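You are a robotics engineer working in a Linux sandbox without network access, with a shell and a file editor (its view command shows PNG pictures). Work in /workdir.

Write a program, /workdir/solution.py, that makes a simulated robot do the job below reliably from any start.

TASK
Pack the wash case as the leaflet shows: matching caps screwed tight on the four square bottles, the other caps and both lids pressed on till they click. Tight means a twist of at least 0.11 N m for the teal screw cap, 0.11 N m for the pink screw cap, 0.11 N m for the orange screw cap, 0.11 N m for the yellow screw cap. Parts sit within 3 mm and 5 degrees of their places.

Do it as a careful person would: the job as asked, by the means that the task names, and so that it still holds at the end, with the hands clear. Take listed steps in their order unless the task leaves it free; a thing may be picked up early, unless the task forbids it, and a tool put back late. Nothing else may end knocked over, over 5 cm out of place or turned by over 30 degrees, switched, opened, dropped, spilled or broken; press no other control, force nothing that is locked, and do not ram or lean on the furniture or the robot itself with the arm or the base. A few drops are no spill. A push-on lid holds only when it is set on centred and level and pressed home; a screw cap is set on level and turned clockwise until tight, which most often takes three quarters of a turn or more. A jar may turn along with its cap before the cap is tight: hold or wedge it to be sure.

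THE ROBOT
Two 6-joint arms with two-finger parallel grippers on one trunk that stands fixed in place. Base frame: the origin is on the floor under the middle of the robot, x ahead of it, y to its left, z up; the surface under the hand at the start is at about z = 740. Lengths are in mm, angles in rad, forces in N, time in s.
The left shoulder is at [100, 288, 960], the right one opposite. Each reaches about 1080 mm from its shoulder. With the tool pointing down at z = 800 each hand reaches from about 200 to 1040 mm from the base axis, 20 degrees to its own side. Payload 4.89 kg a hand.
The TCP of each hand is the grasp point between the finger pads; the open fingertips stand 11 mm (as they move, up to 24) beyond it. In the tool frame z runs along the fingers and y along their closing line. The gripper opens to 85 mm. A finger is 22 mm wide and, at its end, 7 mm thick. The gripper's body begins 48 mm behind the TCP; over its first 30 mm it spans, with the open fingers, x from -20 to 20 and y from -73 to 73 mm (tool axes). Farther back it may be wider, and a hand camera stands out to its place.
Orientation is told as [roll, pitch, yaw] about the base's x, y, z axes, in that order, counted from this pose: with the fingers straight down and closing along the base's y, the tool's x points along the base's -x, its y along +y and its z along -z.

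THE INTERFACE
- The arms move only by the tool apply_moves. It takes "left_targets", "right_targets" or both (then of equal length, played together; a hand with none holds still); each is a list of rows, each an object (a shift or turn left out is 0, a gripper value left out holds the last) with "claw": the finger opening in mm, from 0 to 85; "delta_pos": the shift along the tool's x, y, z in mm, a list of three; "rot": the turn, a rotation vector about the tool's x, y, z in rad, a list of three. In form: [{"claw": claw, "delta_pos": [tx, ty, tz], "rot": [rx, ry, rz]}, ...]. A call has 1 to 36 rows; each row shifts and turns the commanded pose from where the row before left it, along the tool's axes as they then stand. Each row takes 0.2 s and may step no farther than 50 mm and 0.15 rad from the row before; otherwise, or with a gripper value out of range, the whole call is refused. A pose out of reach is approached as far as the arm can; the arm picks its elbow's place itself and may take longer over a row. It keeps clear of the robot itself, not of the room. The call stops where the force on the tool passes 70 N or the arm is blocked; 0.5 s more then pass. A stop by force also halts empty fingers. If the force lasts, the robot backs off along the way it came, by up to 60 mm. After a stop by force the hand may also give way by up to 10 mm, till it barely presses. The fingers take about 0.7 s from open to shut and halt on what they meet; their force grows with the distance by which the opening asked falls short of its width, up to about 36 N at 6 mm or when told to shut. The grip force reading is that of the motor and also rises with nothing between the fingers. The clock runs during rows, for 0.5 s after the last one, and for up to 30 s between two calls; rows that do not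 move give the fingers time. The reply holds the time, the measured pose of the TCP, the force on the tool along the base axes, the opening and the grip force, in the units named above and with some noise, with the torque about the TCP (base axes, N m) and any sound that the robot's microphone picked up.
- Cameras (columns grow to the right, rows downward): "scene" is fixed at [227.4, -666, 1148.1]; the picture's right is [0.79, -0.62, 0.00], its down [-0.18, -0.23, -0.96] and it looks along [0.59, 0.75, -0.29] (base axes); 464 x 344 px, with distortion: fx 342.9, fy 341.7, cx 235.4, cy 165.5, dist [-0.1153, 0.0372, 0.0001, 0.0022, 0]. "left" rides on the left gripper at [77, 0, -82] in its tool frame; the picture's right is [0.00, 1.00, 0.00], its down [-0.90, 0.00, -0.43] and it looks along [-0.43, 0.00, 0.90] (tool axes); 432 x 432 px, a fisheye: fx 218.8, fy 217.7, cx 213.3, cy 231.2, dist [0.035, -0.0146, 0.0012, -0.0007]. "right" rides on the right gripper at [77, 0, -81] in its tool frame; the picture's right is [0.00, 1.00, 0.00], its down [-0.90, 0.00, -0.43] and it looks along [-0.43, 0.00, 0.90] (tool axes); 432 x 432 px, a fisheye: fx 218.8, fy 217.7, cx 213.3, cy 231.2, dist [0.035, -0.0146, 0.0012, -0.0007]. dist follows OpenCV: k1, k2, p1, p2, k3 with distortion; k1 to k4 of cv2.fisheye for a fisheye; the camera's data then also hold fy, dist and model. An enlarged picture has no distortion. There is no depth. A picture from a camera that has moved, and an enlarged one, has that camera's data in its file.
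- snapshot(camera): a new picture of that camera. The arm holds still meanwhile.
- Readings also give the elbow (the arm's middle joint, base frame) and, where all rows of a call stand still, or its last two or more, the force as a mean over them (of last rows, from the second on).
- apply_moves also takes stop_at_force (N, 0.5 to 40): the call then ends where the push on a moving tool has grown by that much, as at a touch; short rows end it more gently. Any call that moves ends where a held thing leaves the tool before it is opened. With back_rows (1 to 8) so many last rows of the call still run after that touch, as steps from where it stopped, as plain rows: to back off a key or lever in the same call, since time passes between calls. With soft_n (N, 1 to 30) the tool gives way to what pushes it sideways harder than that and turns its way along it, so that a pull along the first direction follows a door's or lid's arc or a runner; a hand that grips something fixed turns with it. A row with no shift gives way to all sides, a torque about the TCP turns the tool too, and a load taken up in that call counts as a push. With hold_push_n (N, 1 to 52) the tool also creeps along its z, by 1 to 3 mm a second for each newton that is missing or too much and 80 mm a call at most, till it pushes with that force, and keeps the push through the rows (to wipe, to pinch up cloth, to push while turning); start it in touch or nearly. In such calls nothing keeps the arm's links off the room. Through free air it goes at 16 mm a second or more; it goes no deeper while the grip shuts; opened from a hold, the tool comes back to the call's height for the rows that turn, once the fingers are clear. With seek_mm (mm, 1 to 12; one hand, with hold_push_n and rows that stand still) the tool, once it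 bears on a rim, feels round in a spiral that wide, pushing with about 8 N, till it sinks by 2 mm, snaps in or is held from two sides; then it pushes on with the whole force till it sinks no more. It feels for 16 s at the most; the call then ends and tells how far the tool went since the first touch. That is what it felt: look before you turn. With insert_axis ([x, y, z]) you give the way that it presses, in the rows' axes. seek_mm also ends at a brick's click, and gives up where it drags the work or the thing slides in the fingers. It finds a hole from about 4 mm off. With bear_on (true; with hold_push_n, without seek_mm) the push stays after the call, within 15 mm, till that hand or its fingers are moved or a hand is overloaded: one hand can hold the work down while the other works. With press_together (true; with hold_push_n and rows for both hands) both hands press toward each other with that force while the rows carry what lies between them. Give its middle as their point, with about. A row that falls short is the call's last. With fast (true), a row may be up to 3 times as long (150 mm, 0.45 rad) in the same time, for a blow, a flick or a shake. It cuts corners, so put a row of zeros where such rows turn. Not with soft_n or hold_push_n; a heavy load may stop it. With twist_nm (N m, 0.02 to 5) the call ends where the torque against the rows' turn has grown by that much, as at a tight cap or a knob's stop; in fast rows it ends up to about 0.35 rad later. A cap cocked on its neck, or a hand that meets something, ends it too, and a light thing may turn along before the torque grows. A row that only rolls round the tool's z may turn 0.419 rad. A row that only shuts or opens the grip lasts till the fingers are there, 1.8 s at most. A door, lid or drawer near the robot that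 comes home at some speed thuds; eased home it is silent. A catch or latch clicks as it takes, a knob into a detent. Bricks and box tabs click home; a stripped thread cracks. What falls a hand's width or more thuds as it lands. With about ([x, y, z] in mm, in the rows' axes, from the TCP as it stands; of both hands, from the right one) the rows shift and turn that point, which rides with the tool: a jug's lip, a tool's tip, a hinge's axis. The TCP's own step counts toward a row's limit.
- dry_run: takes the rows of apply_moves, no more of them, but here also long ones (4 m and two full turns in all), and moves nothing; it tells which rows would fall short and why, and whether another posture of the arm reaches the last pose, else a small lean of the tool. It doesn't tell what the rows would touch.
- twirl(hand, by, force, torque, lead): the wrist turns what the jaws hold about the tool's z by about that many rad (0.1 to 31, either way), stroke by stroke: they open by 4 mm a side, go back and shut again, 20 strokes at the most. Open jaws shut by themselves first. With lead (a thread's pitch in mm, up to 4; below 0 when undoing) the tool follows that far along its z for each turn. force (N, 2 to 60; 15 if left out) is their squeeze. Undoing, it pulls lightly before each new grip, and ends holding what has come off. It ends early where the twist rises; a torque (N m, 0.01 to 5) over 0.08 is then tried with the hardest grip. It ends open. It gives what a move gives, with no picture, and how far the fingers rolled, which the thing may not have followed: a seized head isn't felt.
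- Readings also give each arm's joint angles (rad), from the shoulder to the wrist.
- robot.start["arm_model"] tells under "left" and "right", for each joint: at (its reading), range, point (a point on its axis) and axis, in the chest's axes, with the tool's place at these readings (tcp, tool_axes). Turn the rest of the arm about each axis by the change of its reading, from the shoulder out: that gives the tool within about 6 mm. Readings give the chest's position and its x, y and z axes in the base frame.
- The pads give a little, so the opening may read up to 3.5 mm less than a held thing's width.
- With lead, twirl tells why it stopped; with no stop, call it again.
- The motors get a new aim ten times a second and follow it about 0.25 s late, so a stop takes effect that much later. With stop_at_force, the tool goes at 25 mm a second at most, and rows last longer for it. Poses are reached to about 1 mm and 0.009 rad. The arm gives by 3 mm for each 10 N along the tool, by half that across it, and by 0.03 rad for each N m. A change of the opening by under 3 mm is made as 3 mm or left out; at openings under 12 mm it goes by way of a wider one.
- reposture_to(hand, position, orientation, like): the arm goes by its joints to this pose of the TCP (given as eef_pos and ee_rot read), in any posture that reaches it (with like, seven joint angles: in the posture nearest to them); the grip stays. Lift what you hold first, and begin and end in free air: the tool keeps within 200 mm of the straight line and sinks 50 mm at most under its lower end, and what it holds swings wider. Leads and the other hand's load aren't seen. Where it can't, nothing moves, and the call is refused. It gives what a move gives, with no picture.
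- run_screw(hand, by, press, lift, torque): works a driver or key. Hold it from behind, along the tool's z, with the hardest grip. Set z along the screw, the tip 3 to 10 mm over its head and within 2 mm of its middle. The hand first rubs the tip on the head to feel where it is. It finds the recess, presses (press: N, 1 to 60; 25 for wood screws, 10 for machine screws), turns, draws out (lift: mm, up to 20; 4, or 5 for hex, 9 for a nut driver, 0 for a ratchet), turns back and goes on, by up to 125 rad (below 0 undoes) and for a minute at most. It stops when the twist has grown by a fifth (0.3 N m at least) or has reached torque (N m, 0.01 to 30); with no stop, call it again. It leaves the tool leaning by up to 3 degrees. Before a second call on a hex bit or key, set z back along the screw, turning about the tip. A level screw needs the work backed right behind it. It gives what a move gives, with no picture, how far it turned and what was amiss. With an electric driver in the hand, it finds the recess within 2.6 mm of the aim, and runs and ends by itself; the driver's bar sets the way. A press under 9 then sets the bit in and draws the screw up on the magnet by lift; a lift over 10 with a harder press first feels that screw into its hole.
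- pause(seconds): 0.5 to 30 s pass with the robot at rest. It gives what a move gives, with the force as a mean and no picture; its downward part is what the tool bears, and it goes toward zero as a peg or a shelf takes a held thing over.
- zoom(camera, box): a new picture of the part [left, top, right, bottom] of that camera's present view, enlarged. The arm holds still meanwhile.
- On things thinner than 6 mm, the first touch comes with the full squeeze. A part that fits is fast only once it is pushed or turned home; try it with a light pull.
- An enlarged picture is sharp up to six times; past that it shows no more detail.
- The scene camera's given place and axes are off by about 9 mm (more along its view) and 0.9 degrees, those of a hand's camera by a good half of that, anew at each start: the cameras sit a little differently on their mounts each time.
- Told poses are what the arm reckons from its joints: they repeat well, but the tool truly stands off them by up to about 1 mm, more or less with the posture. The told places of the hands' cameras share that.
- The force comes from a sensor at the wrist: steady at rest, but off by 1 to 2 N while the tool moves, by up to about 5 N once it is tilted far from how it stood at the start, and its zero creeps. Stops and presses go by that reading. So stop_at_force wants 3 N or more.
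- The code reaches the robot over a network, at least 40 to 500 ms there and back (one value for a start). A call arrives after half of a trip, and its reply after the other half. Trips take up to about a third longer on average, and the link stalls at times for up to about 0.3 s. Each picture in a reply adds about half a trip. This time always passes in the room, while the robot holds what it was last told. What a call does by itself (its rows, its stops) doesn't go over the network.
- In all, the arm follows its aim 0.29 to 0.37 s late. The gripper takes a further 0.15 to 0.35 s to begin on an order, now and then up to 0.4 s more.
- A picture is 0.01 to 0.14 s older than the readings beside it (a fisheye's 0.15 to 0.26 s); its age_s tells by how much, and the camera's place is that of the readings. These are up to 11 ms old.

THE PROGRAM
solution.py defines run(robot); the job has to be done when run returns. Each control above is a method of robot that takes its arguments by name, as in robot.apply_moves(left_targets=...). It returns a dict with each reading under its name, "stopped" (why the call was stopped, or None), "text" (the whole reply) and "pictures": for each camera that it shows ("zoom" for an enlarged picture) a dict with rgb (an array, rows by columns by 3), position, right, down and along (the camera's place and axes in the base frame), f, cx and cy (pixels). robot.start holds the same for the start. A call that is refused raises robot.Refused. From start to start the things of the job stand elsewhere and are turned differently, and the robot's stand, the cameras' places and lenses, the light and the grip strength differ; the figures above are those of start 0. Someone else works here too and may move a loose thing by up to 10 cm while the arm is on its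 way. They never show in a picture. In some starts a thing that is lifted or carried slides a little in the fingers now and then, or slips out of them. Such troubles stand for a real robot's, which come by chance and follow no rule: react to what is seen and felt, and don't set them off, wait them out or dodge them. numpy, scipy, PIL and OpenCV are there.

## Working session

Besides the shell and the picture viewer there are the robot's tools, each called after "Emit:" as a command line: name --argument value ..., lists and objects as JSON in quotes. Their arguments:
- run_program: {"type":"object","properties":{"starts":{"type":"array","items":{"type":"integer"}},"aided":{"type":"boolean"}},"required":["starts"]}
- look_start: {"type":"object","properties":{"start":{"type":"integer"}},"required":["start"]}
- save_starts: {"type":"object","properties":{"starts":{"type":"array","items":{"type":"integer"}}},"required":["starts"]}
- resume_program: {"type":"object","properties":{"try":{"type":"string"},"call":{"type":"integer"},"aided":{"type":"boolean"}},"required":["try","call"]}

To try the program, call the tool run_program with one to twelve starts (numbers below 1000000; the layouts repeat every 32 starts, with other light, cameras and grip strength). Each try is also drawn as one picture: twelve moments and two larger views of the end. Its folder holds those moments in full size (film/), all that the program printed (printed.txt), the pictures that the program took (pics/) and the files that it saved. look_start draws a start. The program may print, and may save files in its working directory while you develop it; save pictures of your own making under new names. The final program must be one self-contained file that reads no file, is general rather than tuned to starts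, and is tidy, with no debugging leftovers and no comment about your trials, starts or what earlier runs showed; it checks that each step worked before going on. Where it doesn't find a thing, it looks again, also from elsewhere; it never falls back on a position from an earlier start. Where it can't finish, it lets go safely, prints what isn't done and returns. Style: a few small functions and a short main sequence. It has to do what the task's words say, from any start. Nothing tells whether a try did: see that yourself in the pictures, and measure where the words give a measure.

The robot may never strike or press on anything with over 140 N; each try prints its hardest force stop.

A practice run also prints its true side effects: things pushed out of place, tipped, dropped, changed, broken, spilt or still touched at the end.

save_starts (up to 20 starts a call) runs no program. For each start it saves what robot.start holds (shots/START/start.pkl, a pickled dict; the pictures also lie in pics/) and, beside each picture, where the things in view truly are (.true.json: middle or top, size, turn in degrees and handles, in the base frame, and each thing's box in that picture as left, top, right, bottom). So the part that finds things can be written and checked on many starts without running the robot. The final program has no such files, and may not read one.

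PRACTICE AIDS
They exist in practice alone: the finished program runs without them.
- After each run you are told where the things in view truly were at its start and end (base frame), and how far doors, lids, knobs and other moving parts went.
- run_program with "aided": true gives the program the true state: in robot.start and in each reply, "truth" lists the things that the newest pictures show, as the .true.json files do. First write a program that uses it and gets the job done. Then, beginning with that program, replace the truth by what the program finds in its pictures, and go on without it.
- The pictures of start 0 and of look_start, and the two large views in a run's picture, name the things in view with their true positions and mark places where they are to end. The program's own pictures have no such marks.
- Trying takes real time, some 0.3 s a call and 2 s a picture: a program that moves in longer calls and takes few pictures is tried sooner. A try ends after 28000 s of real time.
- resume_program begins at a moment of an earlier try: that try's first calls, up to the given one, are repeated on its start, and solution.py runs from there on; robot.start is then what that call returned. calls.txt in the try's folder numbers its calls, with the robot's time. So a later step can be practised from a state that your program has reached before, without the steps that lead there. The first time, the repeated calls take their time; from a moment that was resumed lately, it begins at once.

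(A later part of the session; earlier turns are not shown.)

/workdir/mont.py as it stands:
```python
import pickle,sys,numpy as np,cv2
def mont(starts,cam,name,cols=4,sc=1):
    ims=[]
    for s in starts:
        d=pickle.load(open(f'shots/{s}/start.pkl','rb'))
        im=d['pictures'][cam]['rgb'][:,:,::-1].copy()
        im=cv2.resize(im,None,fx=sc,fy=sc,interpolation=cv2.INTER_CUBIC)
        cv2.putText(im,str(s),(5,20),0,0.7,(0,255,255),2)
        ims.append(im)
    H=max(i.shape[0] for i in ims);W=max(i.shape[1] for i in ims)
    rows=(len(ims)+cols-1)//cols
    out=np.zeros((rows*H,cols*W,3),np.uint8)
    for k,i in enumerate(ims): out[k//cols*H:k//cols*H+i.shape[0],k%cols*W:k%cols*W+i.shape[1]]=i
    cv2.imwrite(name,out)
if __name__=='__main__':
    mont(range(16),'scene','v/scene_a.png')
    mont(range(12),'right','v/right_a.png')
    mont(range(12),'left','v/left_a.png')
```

View /workdir/v/scene_a.png

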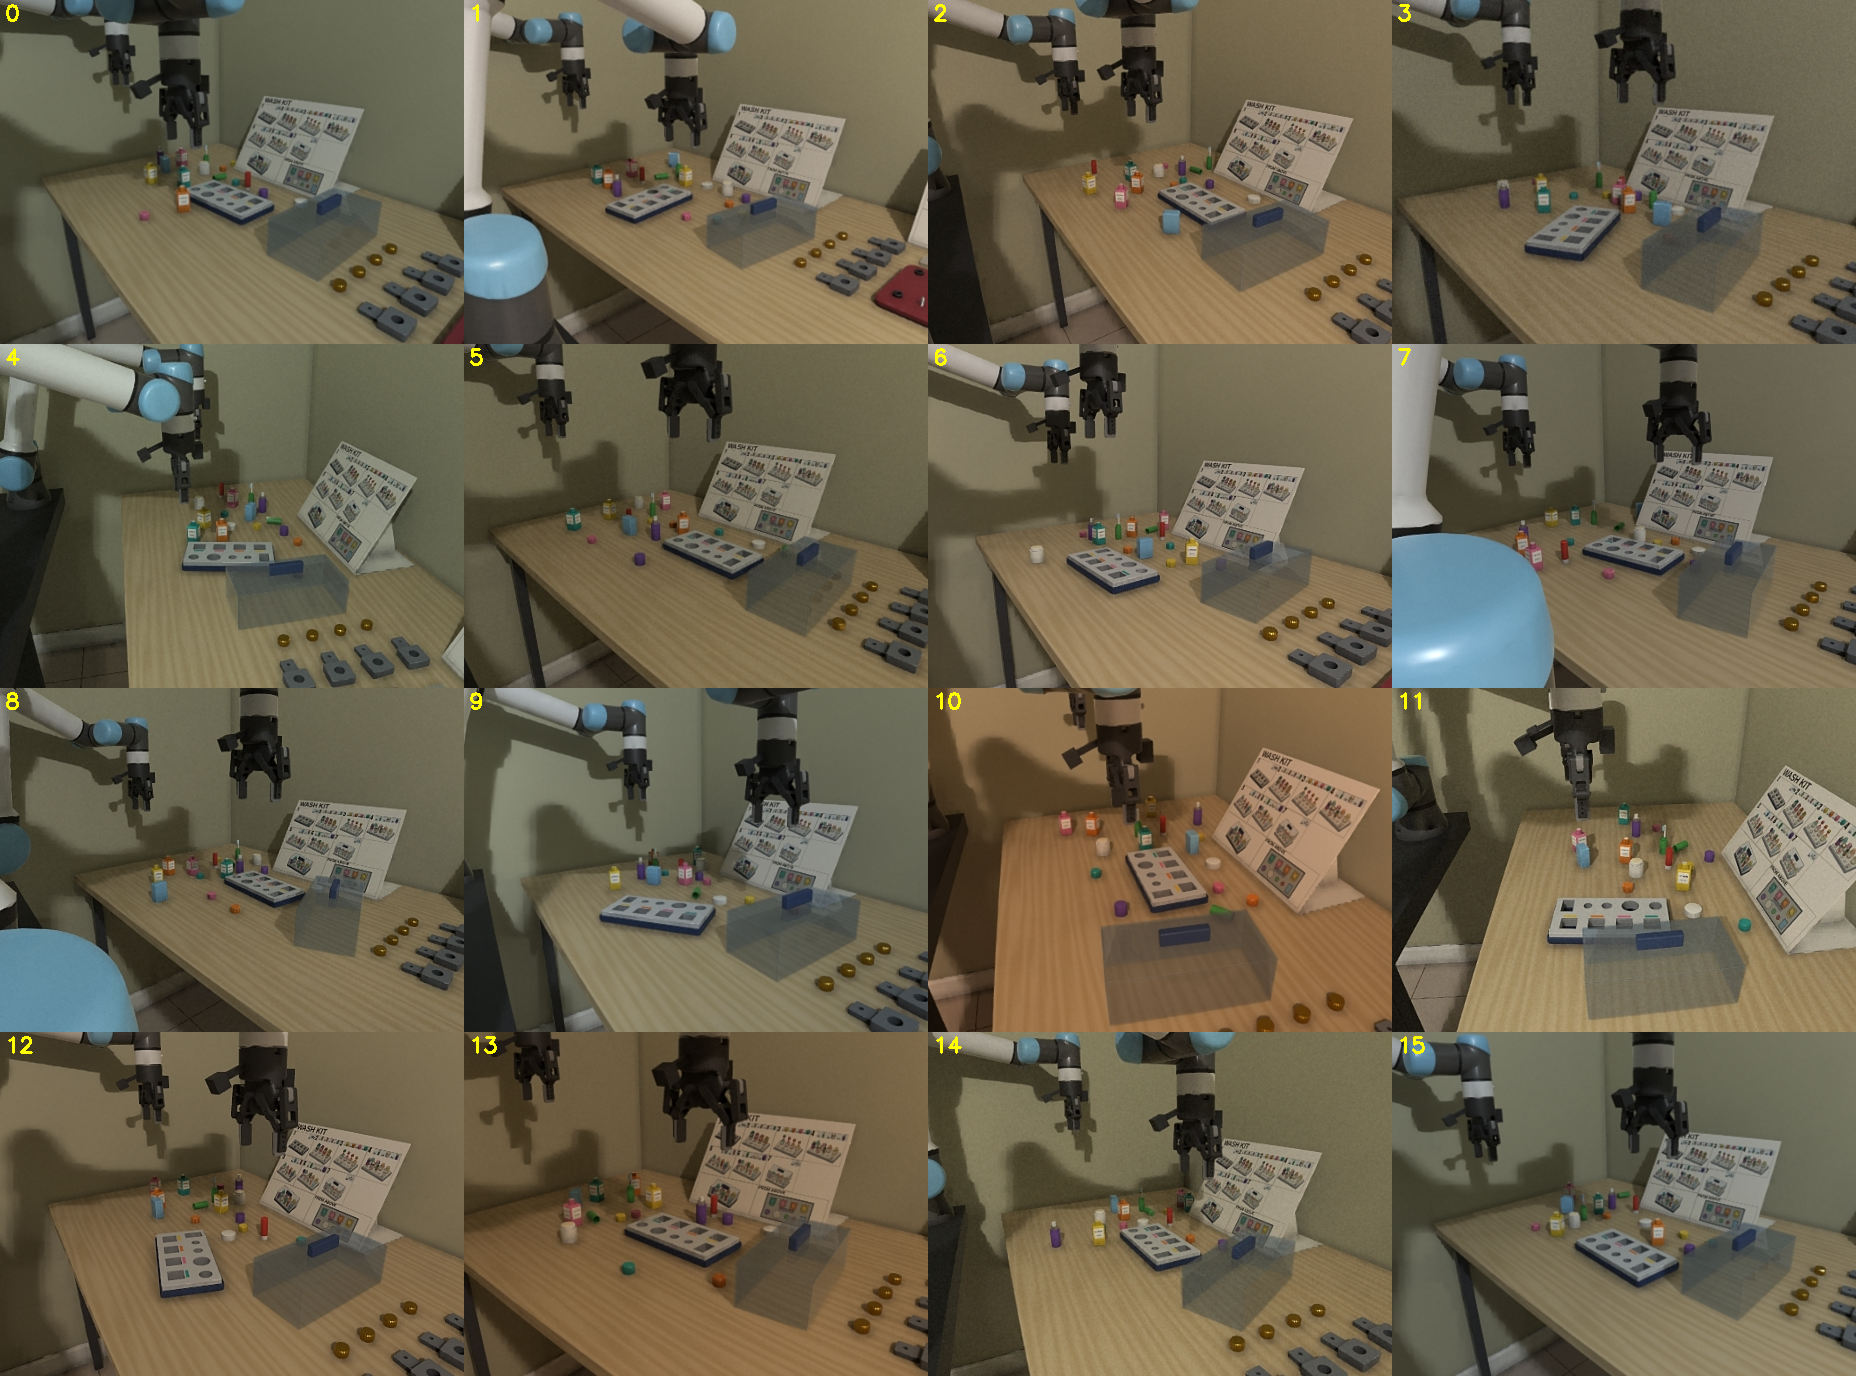

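View /workdir/v/left_a.png

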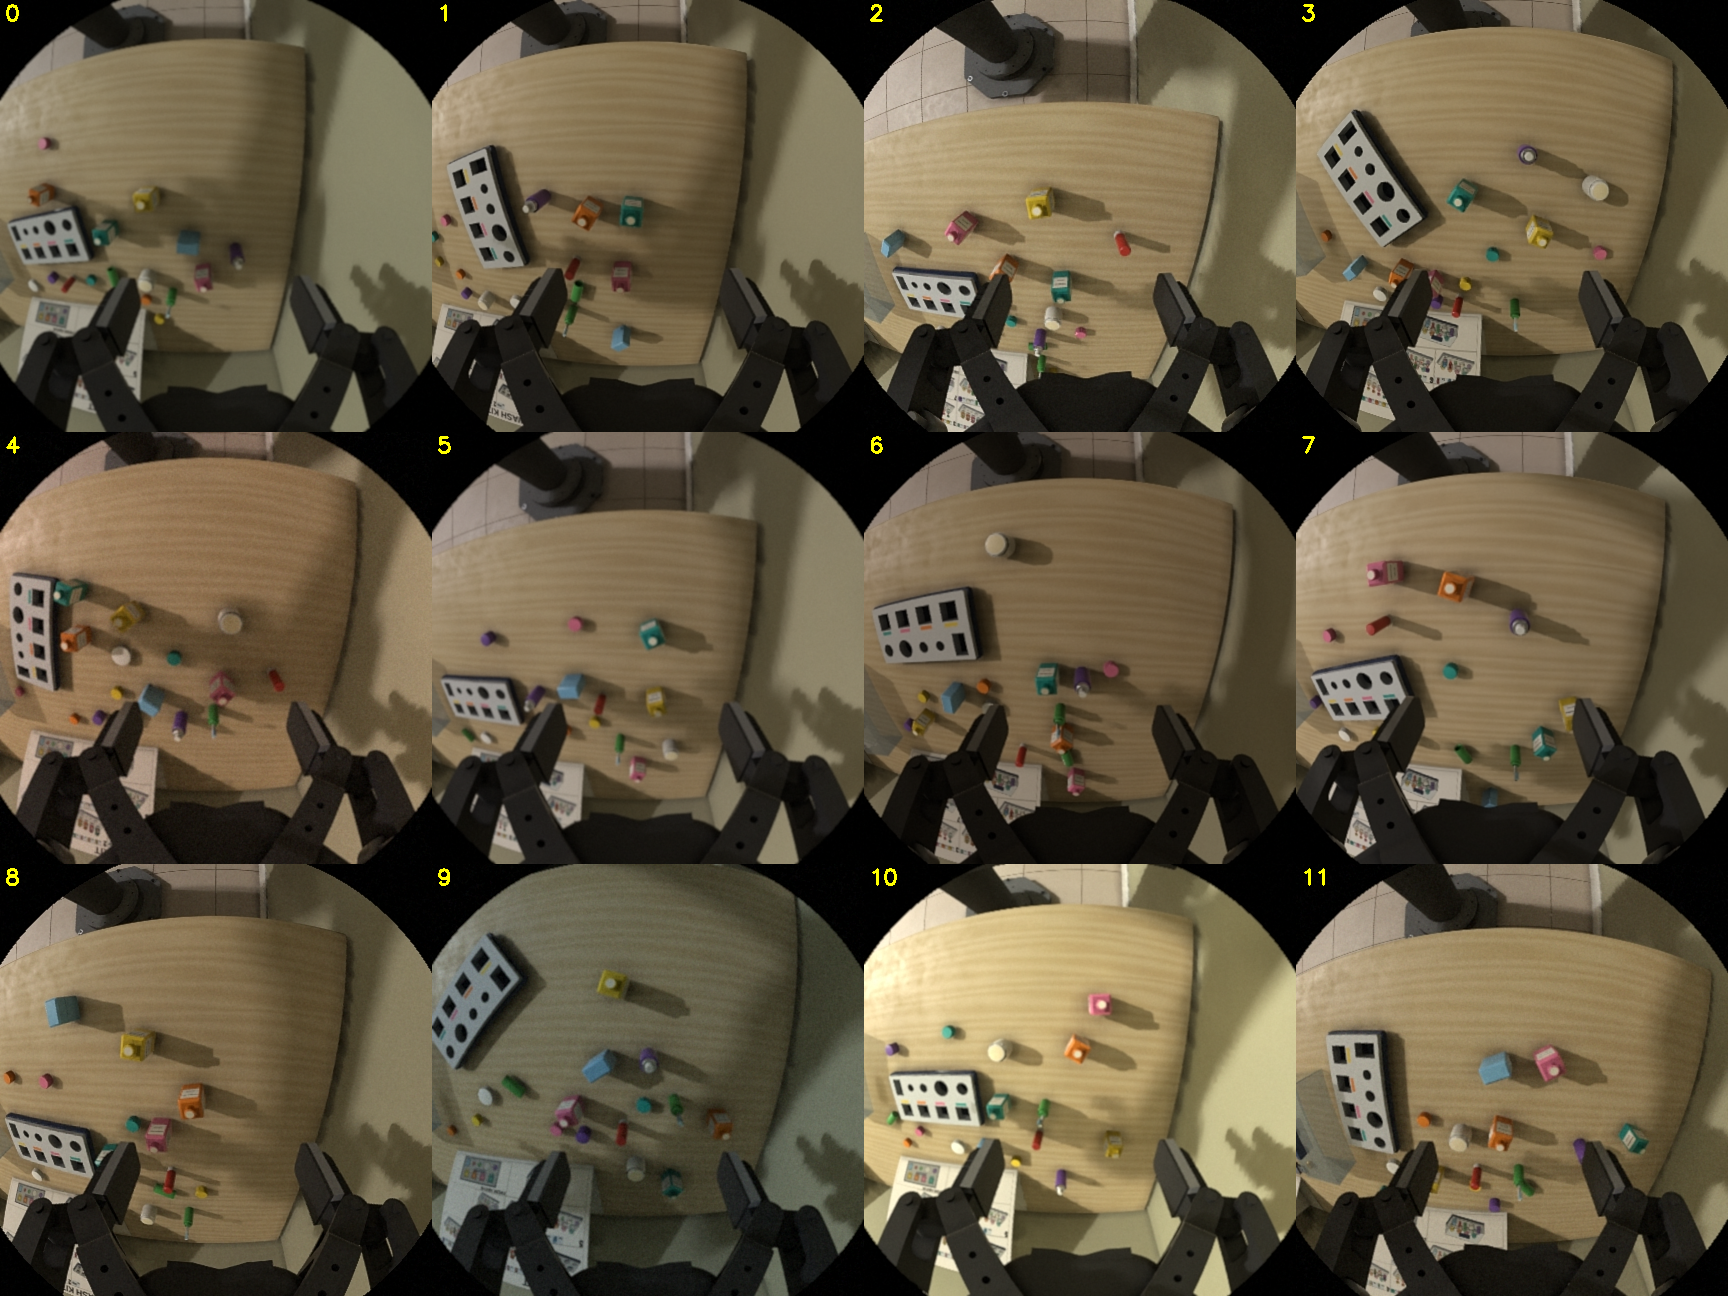

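```bash
cd /workdir; cat > tab.py <<'E'
import json,glob,collections,numpy as np,pickle
T={}
for s in range(32):
    d={}
    for f in glob.glob(f'shots/{s}/pics/*.true.json'):
        j=json.load(open(f))
        for k in j:
            if k not in('things','time_s'): print(s,k,j[k])
        for t in j['things']: d[t['name']]=t
    T[s]=d
names=collections.Counter(n for d in T.values() for n in d)
print(names)
for n in names:
    c=np.array([d[n]['centre'] for d in T.values() if n in d])
    print(n,c.min(0),c.max(0),set(tuple(d[n]['size']) for d in T.values() if n in d),set(d[n]['tilt'] for d in T.values() if n in d), set(k for d in T.values() if n in d for k in d[n]))
for s in range(32):
    d=pickle.load(open(f'shots/{s}/start.pkl','rb'))
    print(s,T[s]['wash case']['centre'],T[s]['wash case']['yaw'],d['left_eef_pos'],d['right_eef_pos'],d['chest position'],d['pictures']['scene']['position'],d['pictures']['left']['f'],d['pictures']['left']['rgb'].shape,d['pictures']['scene']['rgb'].shape)
E
python3 tab.py
```

```text
Counter({'wash case': 32, 'shampoo bottle': 32, 'conditioner bottle': 32, 'shower gel bottle': 32, 'lotion bottle': 32, 'spray bottle': 32, 'cream pot': 32, 'travel toothbrush': 32, 'lip balm': 32, 'soap case': 32, 'teal screw cap': 32, 'pink screw cap': 32, 'orange screw cap': 32, 'yellow screw cap': 32, 'purple spray cap': 32, 'white pot lid': 32})
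wash case [519. -67. 754.] [793. 104. 754.] {(256.0, 132.0, 28.0)} {0} {'size', 'tilt', 'centre', 'name', 'foot_top_z', 'box', 'yaw'}
shampoo bottle [423.  73. 776.] [918. 528. 776.] {(34.0, 34.0, 72.0)} {0} {'size', 'tilt', 'centre', 'name', 'foot_top_z', 'box', 'yaw'}
conditioner bottle [428.  11. 776.] [1017.  455.  776.] {(34.0, 34.0, 72.0)} {0} {'size', 'tilt', 'centre', 'name', 'foot_top_z', 'box', 'yaw'}
shower gel bottle [458. -56. 776.] [896. 487. 776.] {(34.0, 34.0, 72.0)} {0} {'size', 'tilt', 'centre', 'name', 'foot_top_z', 'box', 'yaw'}
lotion bottle [493. -69. 776.] [1004.  520.  776.] {(34.0, 34.0, 72.0)} {0} {'size', 'tilt', 'centre', 'name', 'foot_top_z', 'box', 'yaw'}
spray bottle [416.  26. 777.] [993. 504. 777.] {(28.0, 28.0, 75.0)} {0} {'size', 'tilt', 'centre', 'name', 'foot_top_z', 'box', 'yaw'}
cream pot [451. -14. 762.] [1008.  492.  762.] {(38.0, 38.0, 44.0)} {0} {'size', 'tilt', 'centre', 'name', 'foot_top_z', 'box', 'yaw'}
travel toothbrush [682. 229. 785.] [1008.  471.  785.] {(22.0, 22.0, 90.0)} {0} {'size', 'tilt', 'centre', 'name', 'foot_top_z', 'box', 'yaw'}
lip balm [464. -38. 771.] [963. 437. 771.] {(19.0, 19.0, 62.0)} {0} {'size', 'tilt', 'centre', 'name', 'foot_top_z', 'box', 'yaw'}
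soap case [ 441. -163.  769.] [999. 486. 769.] {(26.0, 42.0, 58.0)} {0} {'size', 'tilt', 'centre', 'name', 'foot_top_z', 'box', 'yaw'}
teal screw cap [ 517. -181.  749.] [984. 370. 749.] {(26.0, 26.0, 18.0)} {0} {'size', 'tilt', 'centre', 'name', 'foot_top_z', 'box', 'yaw'}
pink screw cap [ 528. -199.  749.] [1017.  524.  749.] {(26.0, 26.0, 18.0)} {0} {'size', 'tilt', 'centre', 'name', 'foot_top_z', 'box', 'yaw'}
orange screw cap [ 468. -242.  749.] [946. 286. 749.] {(26.0, 26.0, 18.0)} {0} {'size', 'tilt', 'centre', 'name', 'foot_top_z', 'box', 'yaw'}
yellow screw cap [ 540. -187.  749.] [1086.  449.  749.] {(26.0, 26.0, 18.0)} {0} {'size', 'tilt', 'centre', 'name', 'foot_top_z', 'box', 'yaw'}
purple spray cap [ 538. -216.  753.] [935. 244. 753.] {(28.0, 28.0, 26.0)} {0} {'size', 'tilt', 'centre', 'name', 'foot_top_z', 'box', 'yaw'}
white pot lid [ 611. -119.  747.] [935. 298. 747.] {(40.0, 40.0, 15.0)} {0} {'size', 'tilt', 'centre', 'name', 'foot_top_z', 'box', 'yaw'}
0 [770.0, 41.0, 754.0] -85.0 [649.7, 458.7, 1071.8] [549.2, -111.8, 996.8] [-0.0, 0.1, 960.1] [ 227.4 -666.  1148.1] 218.8 (432, 432, 3) (344, 464, 3)
1 [672.0, 83.0, 754.0] -173.0 [617.4, 411.0, 1028.9] [577.7, -174.6, 1011.6] [0.0, -0.1, 959.9] [ -73.4 -905.5 1245.3] 218.8 (432, 432, 3) (344, 464, 3)
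2 [765.0, -12.0, 754.0] -90.0 [515.8, 338.3, 1011.9] [558.6, -42.8, 1046.4] [0.1, 0.2, 959.9] [ 171.8 -724.2 1196.4] 218.8 (432, 432, 3) (344, 464, 3)
3 [597.0, -9.0, 754.0] -149.0 [602.8, 260.3, 1037.9] [616.7, -187.8, 1058.0] [0.2, 0.1, 960.1] [ 107.4 -696.3 1084.3] 218.8 (432, 432, 3) (344, 464, 3)
4 [677.0, -67.0, 754.0] -16.0 [653.3, 321.7, 1026.4] [540.5, -149.1, 988.5] [-0.0, -0.0, 959.9] [  423.5 -1118.5  1335.1] 218.8 (432, 432, 3) (344, 464, 3)
5 [766.0, -11.0, 754.0] -91.0 [555.8, 426.7, 1055.2] [537.7, -159.5, 1091.7] [0.1, 0.1, 960.0] [ 119.9 -570.1 1133.9] 218.8 (432, 432, 3) (344, 464, 3)
6 [622.0, -5.0, 754.0] 92.0 [610.9, 303.3, 1016.3] [548.2, -115.4, 1090.9] [0.0, -0.0, 960.1] [ 224.1 -771.5 1074.5] 218.8 (432, 432, 3) (344, 464, 3)
7 [658.0, 2.0, 754.0] -81.0 [506.1, 310.9, 996.4] [603.9, -179.5, 1028.2] [-0.0, -0.0, 960.0] [  24.5 -606.6 1095.8] 218.8 (432, 432, 3) (344, 464, 3)
8 [793.0, 88.0, 754.0] -96.0 [582.0, 478.7, 996.5] [547.9, -118.6, 1070.9] [-0.0, 0.1, 959.9] [  69.8 -574.9 1121.3] 218.8 (432, 432, 3) (344, 464, 3)
9 [519.0, -27.0, 754.0] 127.0 [629.1, 308.0, 1022.5] [660.9, -259.5, 996.3] [0.2, -0.0, 960.0] [ 138.6 -732.1 1073.8] 218.8 (432, 432, 3) (344, 464, 3)
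10 [667.0, 16.0, 754.0] -92.0 [543.9, 361.2, 1078.0] [548.6, -116.0, 987.2] [-0.1, 0.0, 960.1] [ 400.3 -759.3 1239.2] 218.8 (432, 432, 3) (344, 464, 3)
11 [602.0, -9.0, 754.0] 173.0 [525.4, 280.3, 1002.4] [556.1, -71.1, 1050.2] [0.0, 0.1, 960.1] [ 564.7 -651.1 1263.2] 218.8 (432, 432, 3) (344, 464, 3)
12 [615.0, -44.0, 754.0] 71.0 [688.1, 303.3, 1039.9] [666.6, -259.2, 1059.4] [-0.1, 0.1, 959.9] [ 284.2 -738.1 1188.4] 218.8 (432, 432, 3) (344, 464, 3)
13 [718.0, 104.0, 754.0] -91.0 [528.0, 349.3, 1077.2] [553.3, -88.7, 1031.1] [-0.2, 0.0, 960.0] [  54.  -486.6 1146.7] 218.8 (432, 432, 3) (344, 464, 3)
14 [665.0, -10.0, 754.0] -90.0 [544.0, 371.0, 1061.2] [654.3, -223.5, 998.2] [-0.0, -0.1, 959.8] [ 278.6 -840.8 1139.2] 218.8 (432, 432, 3) (344, 464, 3)
15 [695.0, -52.0, 754.0] -96.0 [523.3, 289.4, 989.6] [653.9, -173.4, 1034.3] [-0.0, -0.1, 960.0] [ 150.8 -590.3 1144.2] 218.8 (432, 432, 3) (344, 464, 3)
16 [592.0, 20.0, 754.0] -18.0 [496.6, 355.3, 985.3] [607.8, -112.5, 1044.7] [0.1, -0.1, 960.2] [ 141.3 -686.4 1068. ] 218.8 (432, 432, 3) (344, 464, 3)
17 [566.0, -56.0, 754.0] -81.0 [536.0, 346.7, 987.2] [540.4, -150.0, 1053.0] [-0.0, 0.1, 959.9] [   60.  -1109.2  1240.7] 218.8 (432, 432, 3) (344, 464, 3)
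18 [765.0, 40.0, 754.0] -90.0 [635.7, 419.0, 1011.7] [549.2, -112.8, 1063.5] [0.1, 0.0, 960.0] [-113.6 -783.9 1195.3] 218.8 (432, 432, 3) (344, 464, 3)
19 [627.0, -56.0, 754.0] -92.0 [564.1, 286.3, 1034.6] [546.1, -240.4, 1058.5] [0.0, 0.1, 960.1] [ 386.  -790.5 1242.7] 218.8 (432, 432, 3) (344, 464, 3)
20 [682.0, 32.0, 754.0] -85.0 [701.4, 276.0, 1013.2] [540.0, -150.1, 1025.9] [0.1, 0.1, 960.0] [ 317.2 -714.6 1115.6] 218.8 (432, 432, 3) (344, 464, 3)
21 [724.0, -43.0, 754.0] 81.0 [613.6, 243.8, 1079.6] [661.2, -284.9, 1079.7] [-0.1, -0.1, 959.8] [ -48.8 -653.7 1170.5] 218.8 (432, 432, 3) (344, 464, 3)
22 [753.0, 5.0, 754.0] 82.0 [566.8, 447.7, 1027.3] [539.4, -152.0, 1057.8] [-0.1, -0.2, 960.1] [ 588.8 -779.4 1161.1] 218.8 (432, 432, 3) (344, 464, 3)
23 [733.0, 87.0, 754.0] -92.0 [517.0, 464.7, 1045.6] [672.1, -130.3, 990.1] [-0.0, 0.2, 959.8] [  340.6 -1087.3  1126.2] 218.8 (432, 432, 3) (344, 464, 3)
24 [654.0, 3.0, 754.0] -91.0 [495.0, 365.6, 1092.3] [606.4, -130.0, 1049.0] [0.2, 0.0, 959.9] [ 293.3 -673.7 1245.3] 218.8 (432, 432, 3) (344, 464, 3)
25 [765.0, -10.0, 754.0] -90.0 [566.3, 407.6, 1032.4] [628.6, -172.0, 985.5] [0.1, -0.1, 960.0] [   73.2 -1134.   1184.6] 218.8 (432, 432, 3) (344, 464, 3)
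26 [582.0, -14.0, 754.0] 176.0 [527.6, 311.0, 994.9] [660.1, -172.2, 1025.8] [-0.1, -0.1, 960.1] [  10.5 -579.6 1199.4] 218.8 (432, 432, 3) (344, 464, 3)
27 [792.0, -7.0, 754.0] -89.0 [594.2, 289.7, 1014.1] [550.5, -106.6, 1032.2] [0.1, 0.2, 960.2] [ 206.  -649.6 1066.9] 218.8 (432, 432, 3) (344, 464, 3)
28 [753.0, 39.0, 754.0] -93.0 [507.3, 359.6, 986.9] [585.9, -104.4, 1069.9] [-0.0, 0.1, 959.9] [  96.2 -659.2 1161.2] 218.8 (432, 432, 3) (344, 464, 3)
29 [551.0, -40.0, 754.0] 10.0 [599.1, 356.3, 986.1] [527.4, -189.4, 1091.7] [0.0, -0.2, 960.0] [ 381.8 -750.1 1267.2] 218.8 (432, 432, 3) (344, 464, 3)
30 [765.0, 40.0, 754.0] -90.0 [698.4, 371.0, 1015.3] [552.4, -96.7, 1004.0] [0.0, 0.1, 960.1] [  371.5 -1057.4  1325. ] 218.8 (432, 432, 3) (344, 464, 3)
31 [593.0, 36.0, 754.0] -88.0 [537.0, 360.3, 993.6] [551.8, -97.0, 1082.9] [-0.0, 0.1, 960.0] [ 296.9 -730.2 1280.3] 218.8 (432, 432, 3) (344, 464, 3)
```

```bash
cd /workdir; cat > solution.py <<'E'
import numpy as np, pickle
from PIL import Image
def run(robot):
    print(robot.start.get('truth'))
    for i,b in enumerate([[225,85,375,205],[235,90,305,150],[295,95,365,155],[235,125,305,185],[275,145,345,205]]):
        r=robot.zoom(camera='scene',box=b)
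        print(r['text'])
        print({k:(v if k!='rgb' else v.shape) for k,v in r['pictures']['zoom'].items()})
E
```

```text
(no output)
```

Emit:
run_program --starts '[0]' --aided true

```text
start 0: the program ran to its end; ended at 1 s after 5 calls; force stops 0; side effects: none; picture: runs/004_start0/film.png
truly, at the start (base frame, mm): wash case middle [770.0, 41.0, 754.0], turned -85.0 degrees; shampoo bottle middle [747.0, 236.0, 776.0], turned -94.0 degrees; conditioner bottle middle [858.0, 436.0, 776.0], turned -79.0 degrees; shower gel bottle middle [653.0, 83.0, 776.0], turned 69.0 degrees; lotion bottle middle [679.0, 336.0, 776.0], turned 0.0 degrees; spray bottle middle [802.0, 504.0, 777.0], turned -87.0 degrees; cream pot middle [874.0, 305.0, 762.0], turned -91.0 degrees; travel toothbrush middle [920.0, 358.0, 785.0], turned -109.0 degrees; lip balm middle [891.0, 84.0, 771.0], turned -154.0 degrees; soap case middle [772.0, 409.0, 769.0], turned -7.0 degrees; teal screw cap middle [890.0, 144.0, 749.0], turned 14.0 degrees; pink screw cap middle [544.0, 100.0, 749.0], turned -57.0 degrees; orange screw cap middle [946.0, 286.0, 749.0], turned 130.0 degrees; yellow screw cap middle [1016.0, 310.0, 749.0], turned -65.0 degrees; purple spray cap middle [891.0, 12.0, 753.0], turned 125.0 degrees; white pot lid middle [935.0, -100.0, 747.0], turned 39.0 degrees
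truly, at the end (base frame, mm): wash case middle [770.0, 41.0, 754.0], turned -85.0 degrees; shampoo bottle middle [747.0, 236.0, 776.0], turned -94.0 degrees; conditioner bottle middle [858.0, 436.0, 776.0], turned -79.0 degrees; shower gel bottle middle [653.0, 83.0, 776.0], turned 69.0 degrees; lotion bottle middle [679.0, 336.0, 776.0], turned 0.0 degrees; spray bottle middle [802.0, 504.0, 777.0], turned -87.0 degrees; cream pot middle [874.0, 305.0, 762.0], turned -91.0 degrees; travel toothbrush middle [920.0, 358.0, 785.0], turned -109.0 degrees; lip balm middle [891.0, 84.0, 771.0], turned -154.0 degrees; soap case middle [772.0, 409.0, 769.0], turned -7.0 degrees; teal screw cap middle [890.0, 144.0, 749.0], turned 14.0 degrees; pink screw cap middle [544.0, 100.0, 749.0], turned -57.0 degrees; orange screw cap middle [946.0, 286.0, 749.0], turned 130.0 degrees; yellow screw cap middle [1016.0, 310.0, 749.0], turned -65.0 degrees; purple spray cap middle [891.0, 12.0, 753.0], turned 125.0 degrees; white pot lid middle [935.0, -100.0, 747.0], turned 39.0 degrees
e', 'centre': [772.0, 409.0, 769.0], 'size': [26.0, 42.0, 58.0], 'yaw': -7.0, 'tilt': 0, 'foot_top_z': [740.0, 798.0]}, {'name': 'teal screw cap', 'centre': [890.0, 144.0, 749.0], 'size': [26.0, 26.0, 18.0], 'yaw': 14.0, 'tilt': 0, 'foot_top_z': [740.0, 758.0]}, {'name': 'pink screw cap', 'centre': [544.0, 100.0, 749.0], 'size': [26.0, 26.0, 18.0], 'yaw': -57.0, 'tilt': 0, 'foot_top_z': [740.0, 758.0]}, {'name': 'orange screw cap', 'centre': [946.0, 286.0, 749.0], 'size': [26.0, 26.0, 18.0], 'yaw': 130.0, 'tilt': 0, 'foot_top_z': [740.0, 758.0]}, {'name': 'yellow screw cap', 'centre': [1016.0, 310.0, 749.0], 'size': [26.0, 26.0, 18.0], 'yaw': -65.0, 'tilt': 0, 'foot_top_z': [740.0, 758.0]}, {'name':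 'purple spray cap', 'centre': [891.0, 12.0, 753.0], 'size': [28.0, 28.0, 26.0], 'yaw': 125.0, 'tilt': 0, 'foot_top_z': [740.0, 766.0]}, {'name': 'white pot lid', 'centre': [935.0, -100.0, 747.0], 'size': [40.0, 40.0, 15.0], 'yaw': 39.0, 'tilt': 0, 'foot_top_z': [740.0, 755.0]}]
2.83 times; it has an f, cx and cy of its own
{'position': array([ 227.4, -666. , 1148.1]), 'right': array([ 0.7862, -0.618 ,  0.    ]), 'down': array([-0.1818, -0.2313, -0.9557]), 'along': array([ 0.5906,  0.7514, -0.2942]), 'f': 970.5, 'cx': 44.9, 'cy': 233.8, 'age_s': 0.042, 'rgb': (348, 464, 3)}
5.71 times; it has an f, cx and cy of its own
{'position': array([ 227.4, -666. , 1148.1]), 'right': array([ 0.7862, -0.618 ,  0.    ]), 'down': array([-0.1818, -0.2313, -0.9557]), 'along': array([ 0.5906,  0.7514, -0.2942]), 'f': 1958.1, 'cx': 32.7, 'cy': 436.8, 'age_s': 0.034, 'rgb': (348, 464, 3)}
5.65 times; it has an f, cx and cy of its own
{'position': array([ 227.4, -666. , 1148.1]), 'right': array([ 0.7862, -0.618 ,  0.    ]), 'down': array([-0.1818, -0.2313, -0.9557]), 'along': array([ 0.5906,  0.7514, -0.2942]), 'f': 1938.1, 'cx': -309.9, 'cy': 407.4, 'age_s': 0.037, 'rgb': (348, 464, 3)}
5.75 times; it has an f, cx and cy of its own
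{'position': array([ 227.4, -666. , 1148.1]), 'right': array([ 0.7862, -0.618 ,  0.    ]), 'down': array([-0.1818, -0.2313, -0.9557]), 'along': array([ 0.5906,  0.7514, -0.2942]), 'f': 1972.6, 'cx': 32.0, 'cy': 235.0, 'age_s': 0.03, 'rgb': (348, 464, 3)}
5.72 times; it has an f, cx and cy of its own
{'position': array([ 227.4, -666. , 1148.1]), 'right': array([ 0.7862, -0.618 ,  0.    ]), 'down': array([-0.1818, -0.2313, -0.9557]), 'along': array([ 0.5906,  0.7514, -0.2942]), 'f': 1961.0, 'cx': -198.2, 'cy': 118.8, 'age_s': 0.022, 'rgb': (348, 464, 3)}
```

```bash
cd /workdir; ls -R runs/004_start0; cat runs/004_start0/calls.txt; cat > grid.py <<'E'
import sys,cv2,numpy as np
def grid(files,out,cols=3,sc=1.0,label=True):
    ims=[]
    for f in files:
        im=cv2.imread(f) if isinstance(f,str) else f
        if sc!=1: im=cv2.resize(im,None,fx=sc,fy=sc,interpolation=cv2.INTER_CUBIC if sc>1 else cv2.INTER_AREA)
        if label and isinstance(f,str): cv2.putText(im,f.split('/')[-1][:-4],(3,14),0,0.5,(0,255,255),1)
        ims.append(im)
    H=max(i.shape[0] for i in ims);W=max(i.shape[1] for i in ims)
    rows=(len(ims)+cols-1)//cols
    o=np.zeros((rows*H,cols*W,3),np.uint8)
    for k,i in enumerate(ims): o[k//cols*H:k//cols*H+i.shape[0],k%cols*W:k%cols*W+i.shape[1]]=i
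    cv2.imwrite(out,o)
if __name__=='__main__':
    grid(sys.argv[4:],sys.argv[1],int(sys.argv[2]),float(sys.argv[3]))
E
python3 grid.py v/a.png 2 2 $(ls runs/004_start0/pics/*zoom*.png | tail -4)
```

```text
runs/004_start0:
calls.txt
film
film.png
pics
printed.txt
solution.py

runs/004_start0/film:
00_0s.png
01_0s.png
02_0s.png
03_0s.png
04_0s.png
05_0s.png
06_1s.png
07_1s.png
08_1s.png
09_1s.png
10_1s.png
11_1s.png

runs/004_start0/pics:
000_left.json
000_left.png
000_right.json
000_right.png
000_scene.json
000_scene.png
001_zoom.json
001_zoom.png
002_zoom.json
002_zoom.png
003_zoom.json
003_zoom.png
004_zoom.json
004_zoom.png
005_zoom.json
005_zoom.png
1 0.1 s zoom
2 0.2 s zoom
3 0.4 s zoom
4 0.6 s zoom
5 0.7 s zoom
```

View /workdir/v/a.png

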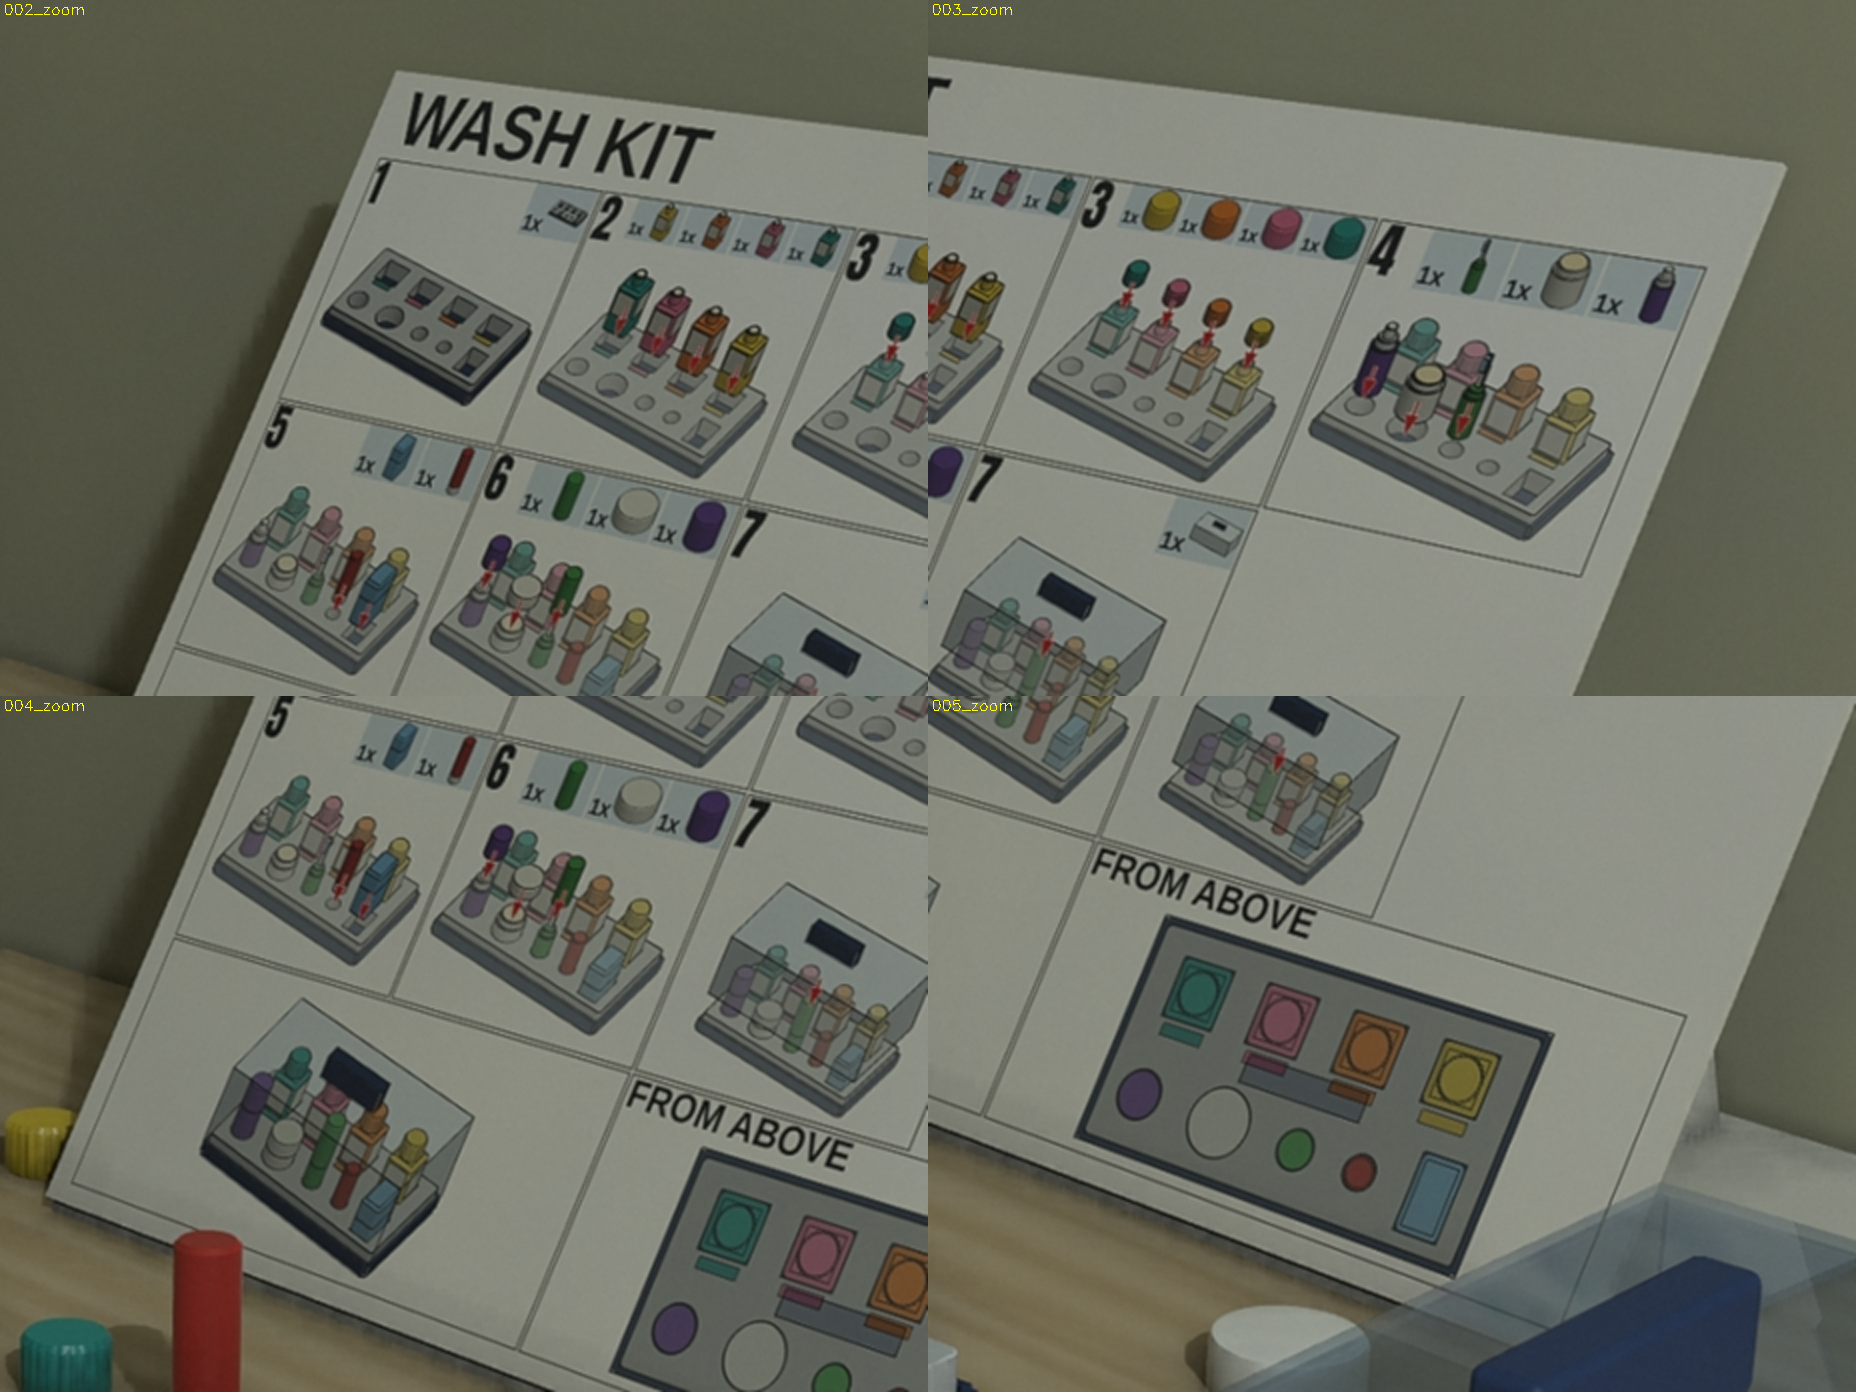

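View /workdir/runs/004_start0/film.png

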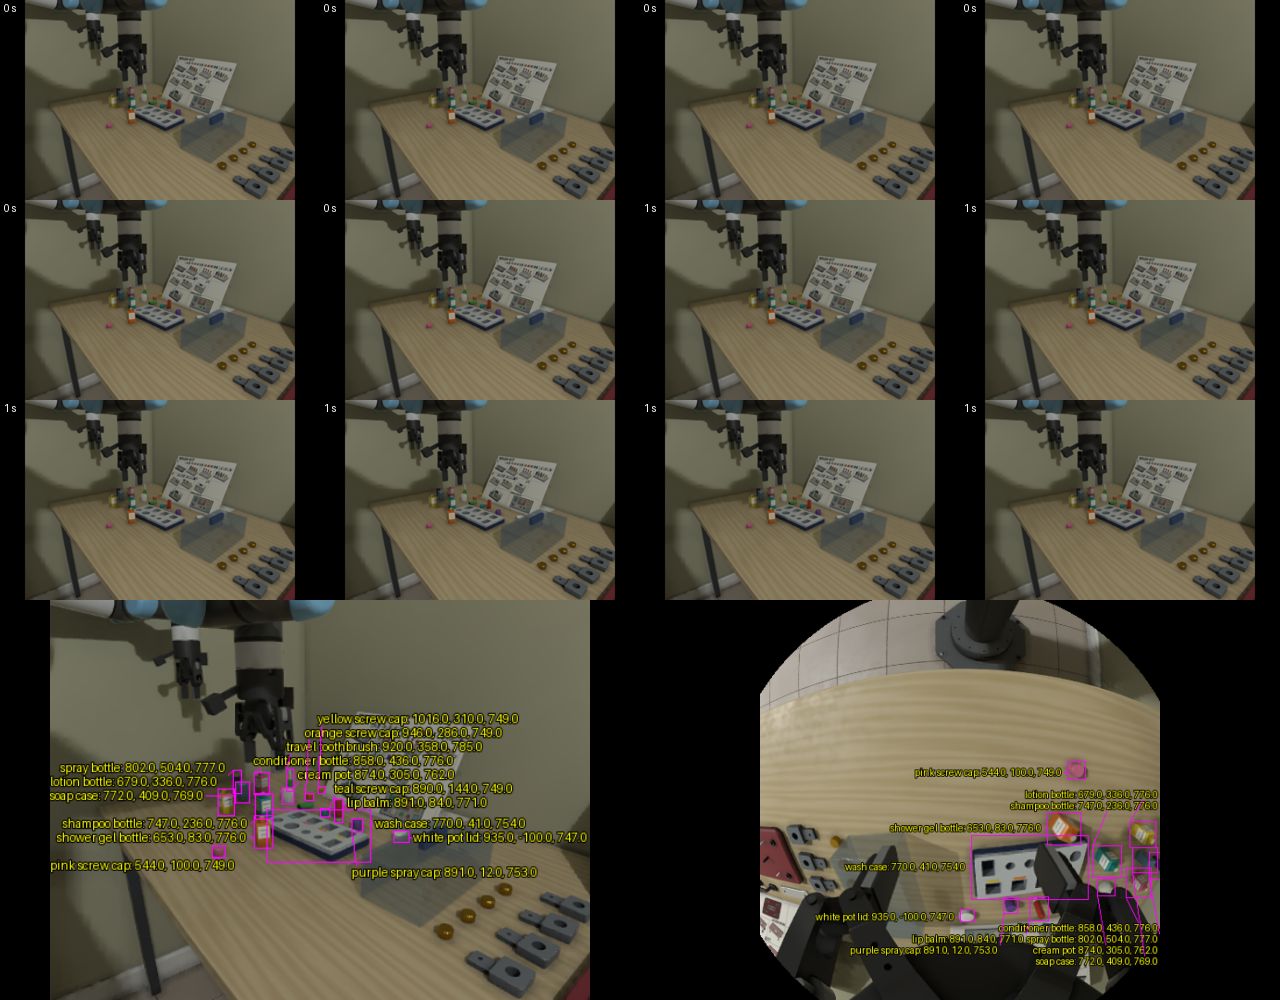

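```bash
cd /workdir; cat > truth.py <<'E'
import json,glob,numpy as np
def truth(s):
    d={}
    for f in glob.glob(f'/workdir/shots/{s%32}/pics/*.true.json'):
        for t in json.load(open(f))['things']: d[t['name']]=t
    return d
E
python3 - <<'E'
from truth import *
import pickle
for s in range(32):
    d=truth(s)
    out=[]
    for n,t in d.items():
        c=np.array(t['centre'][:2])
        l=np.linalg.norm(c-[60,420]); r=np.linalg.norm(c-[60,-420])
        if min(l,r)>880: out.append(f"{n.split()[0]}{t['centre'][:2]}:{l:.0f}/{r:.0f}")
    P=np.array([t['centre'][:2] for n,t in d.items() if n!='wash case'])
    D=np.linalg.norm(P[:,None]-P[None],axis=2)+np.eye(len(P))*1e3
    am=pickle.load(open(f'shots/{s}/start.pkl','rb'))['arm_model']
    print(s,'mind %.0f'%D.min(),am['left']['point'][0],' '.join(out))
E
python3 -c "
from mont import *
mont(range(16,32),'scene','v/scene_b.png')"
```

```text
0 mind 60 [60.0, 420.0, 0.0] lip[891.0, 84.0]:896/972 orange[946.0, 286.0]:896/1133 yellow[1016.0, 310.0]:962/1203 purple[891.0, 12.0]:926/937 white[935.0, -100.0]:1018/932
1 mind 67 [60.0, 420.0, 0.0] cream[915.0, -14.0]:959/946 travel[924.0, 240.0]:883/1087 soap[999.0, 354.0]:941/1217 purple[910.0, -99.0]:996/909 white[919.0, 84.0]:922/996
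2 mind 55 [60.0, 420.0, 0.0] travel[1008.0, 229.0]:967/1149 yellow[1086.0, 254.0]:1039/1228 purple[892.0, 89.0]:895/975 white[932.0, -72.0]:1001/939
3 mind 51 [60.0, 420.0, 0.0] purple[890.0, 95.0]:891/977 white[888.0, -65.0]:960/901
4 mind 69 [60.0, 420.0, 0.0] orange[903.0, -23.0]:952/932 purple[888.0, 56.0]:904/955
5 mind 66 [60.0, 420.0, 0.0] conditioner[964.0, 407.0]:904/1225 teal[907.0, 80.0]:913/984 white[917.0, -62.0]:983/929
6 mind 54 [60.0, 420.0, 0.0] conditioner[1017.0, 297.0]:965/1196 lip[919.0, 173.0]:894/1044 teal[880.0, 76.0]:889/958
7 mind 61 [60.0, 420.0, 0.0] soap[993.0, 265.0]:946/1157
8 mind 54 [60.0, 420.0, 0.0] cream[996.0, 311.0]:942/1188 travel[987.0, 415.0]:927/1248 purple[935.0, 210.0]:900/1078 white[921.0, -33.0]:973/944
9 mind 56 [60.0, 420.0, 0.0] 
10 mind 76 [60.0, 420.0, 0.0] 
11 mind 55 [60.0, 420.0, 0.0] teal[888.0, -54.0]:954/905
12 mind 59 [60.0, 420.0, 0.0] spray[993.0, 297.0]:941/1177 cream[943.0, 220.0]:905/1091 teal[912.0, -118.0]:1008/904 pink[968.0, 384.0]:909/1213
13 mind 48 [60.0, 420.0, 0.0] lip[899.0, 145.0]:883/1012 purple[886.0, 90.0]:889/971 white[899.0, -33.0]:953/924
14 mind 65 [60.0, 420.0, 0.0] 
15 mind 61 [60.0, 420.0, 0.0] spray[942.0, 245.0]:899/1105 lip[963.0, 151.0]:942/1068 teal[908.0, -181.0]:1039/881 yellow[903.0, -89.0]:985/906 white[903.0, 54.0]:919/967
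16 mind 52 [60.0, 420.0, 0.0] pink[994.0, 288.0]:943/1172 orange[895.0, -6.0]:937/932
17 mind 51 [60.0, 420.0, 0.0] teal[862.0, 34.0]:890/922
18 mind 56 [60.0, 420.0, 0.0] spray[946.0, 197.0]:914/1080 pink[918.0, 89.0]:920/998 orange[895.0, 26.0]:923/947 yellow[923.0, -62.0]:988/934 purple[918.0, -118.0]:1013/910
19 mind 62 [60.0, 420.0, 0.0] purple[851.0, -6.0]:898/893
20 mind 62 [60.0, 420.0, 0.0] 
21 mind 62 [60.0, 420.0, 0.0] lotion[932.0, 290.0]:882/1124 white[878.0, -95.0]:967/880
22 mind 55 [60.0, 420.0, 0.0] travel[956.0, 369.0]:897/1194 teal[927.0, 218.0]:890/1076 pink[1017.0, 318.0]:962/1209 purple[898.0, -81.0]:976/904 white[904.0, 79.0]:910/980
23 mind 60 [60.0, 420.0, 0.0] lip[901.0, 111.0]:896/995 pink[851.0, 32.0]:881/911
24 mind 58 [60.0, 420.0, 0.0] lotion[927.0, 255.0]:883/1099
25 mind 65 [60.0, 420.0, 0.0] spray[932.0, 26.0]:957/979 cream[1008.0, 340.0]:951/1215 teal[984.0, 221.0]:945/1125 purple[895.0, -124.0]:997/886 white[899.0, -59.0]:966/913
26 mind 66 [60.0, 420.0, 0.0] 
27 mind 64 [60.0, 420.0, 0.0] yellow[936.0, 183.0]:907/1063 purple[926.0, -85.0]:1002/929 white[928.0, -3.0]:966/963
28 mind 57 [60.0, 420.0, 0.0] spray[961.0, 479.0]:903/1273 travel[964.0, 240.0]:922/1119 yellow[938.0, -43.0]:993/956 purple[865.0, -36.0]:925/892
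29 mind 53 [60.0, 420.0, 0.0] 
30 mind 67 [60.0, 420.0, 0.0] lotion[1004.0, 415.0]:944/1260 spray[931.0, 284.0]:882/1120 soap[912.0, 7.0]:947/953 teal[973.0, 356.0]:915/1198 orange[916.0, -123.0]:1014/906 purple[922.0, 78.0]:927/996
31 mind 74 [60.0, 420.0, 0.0] 
```

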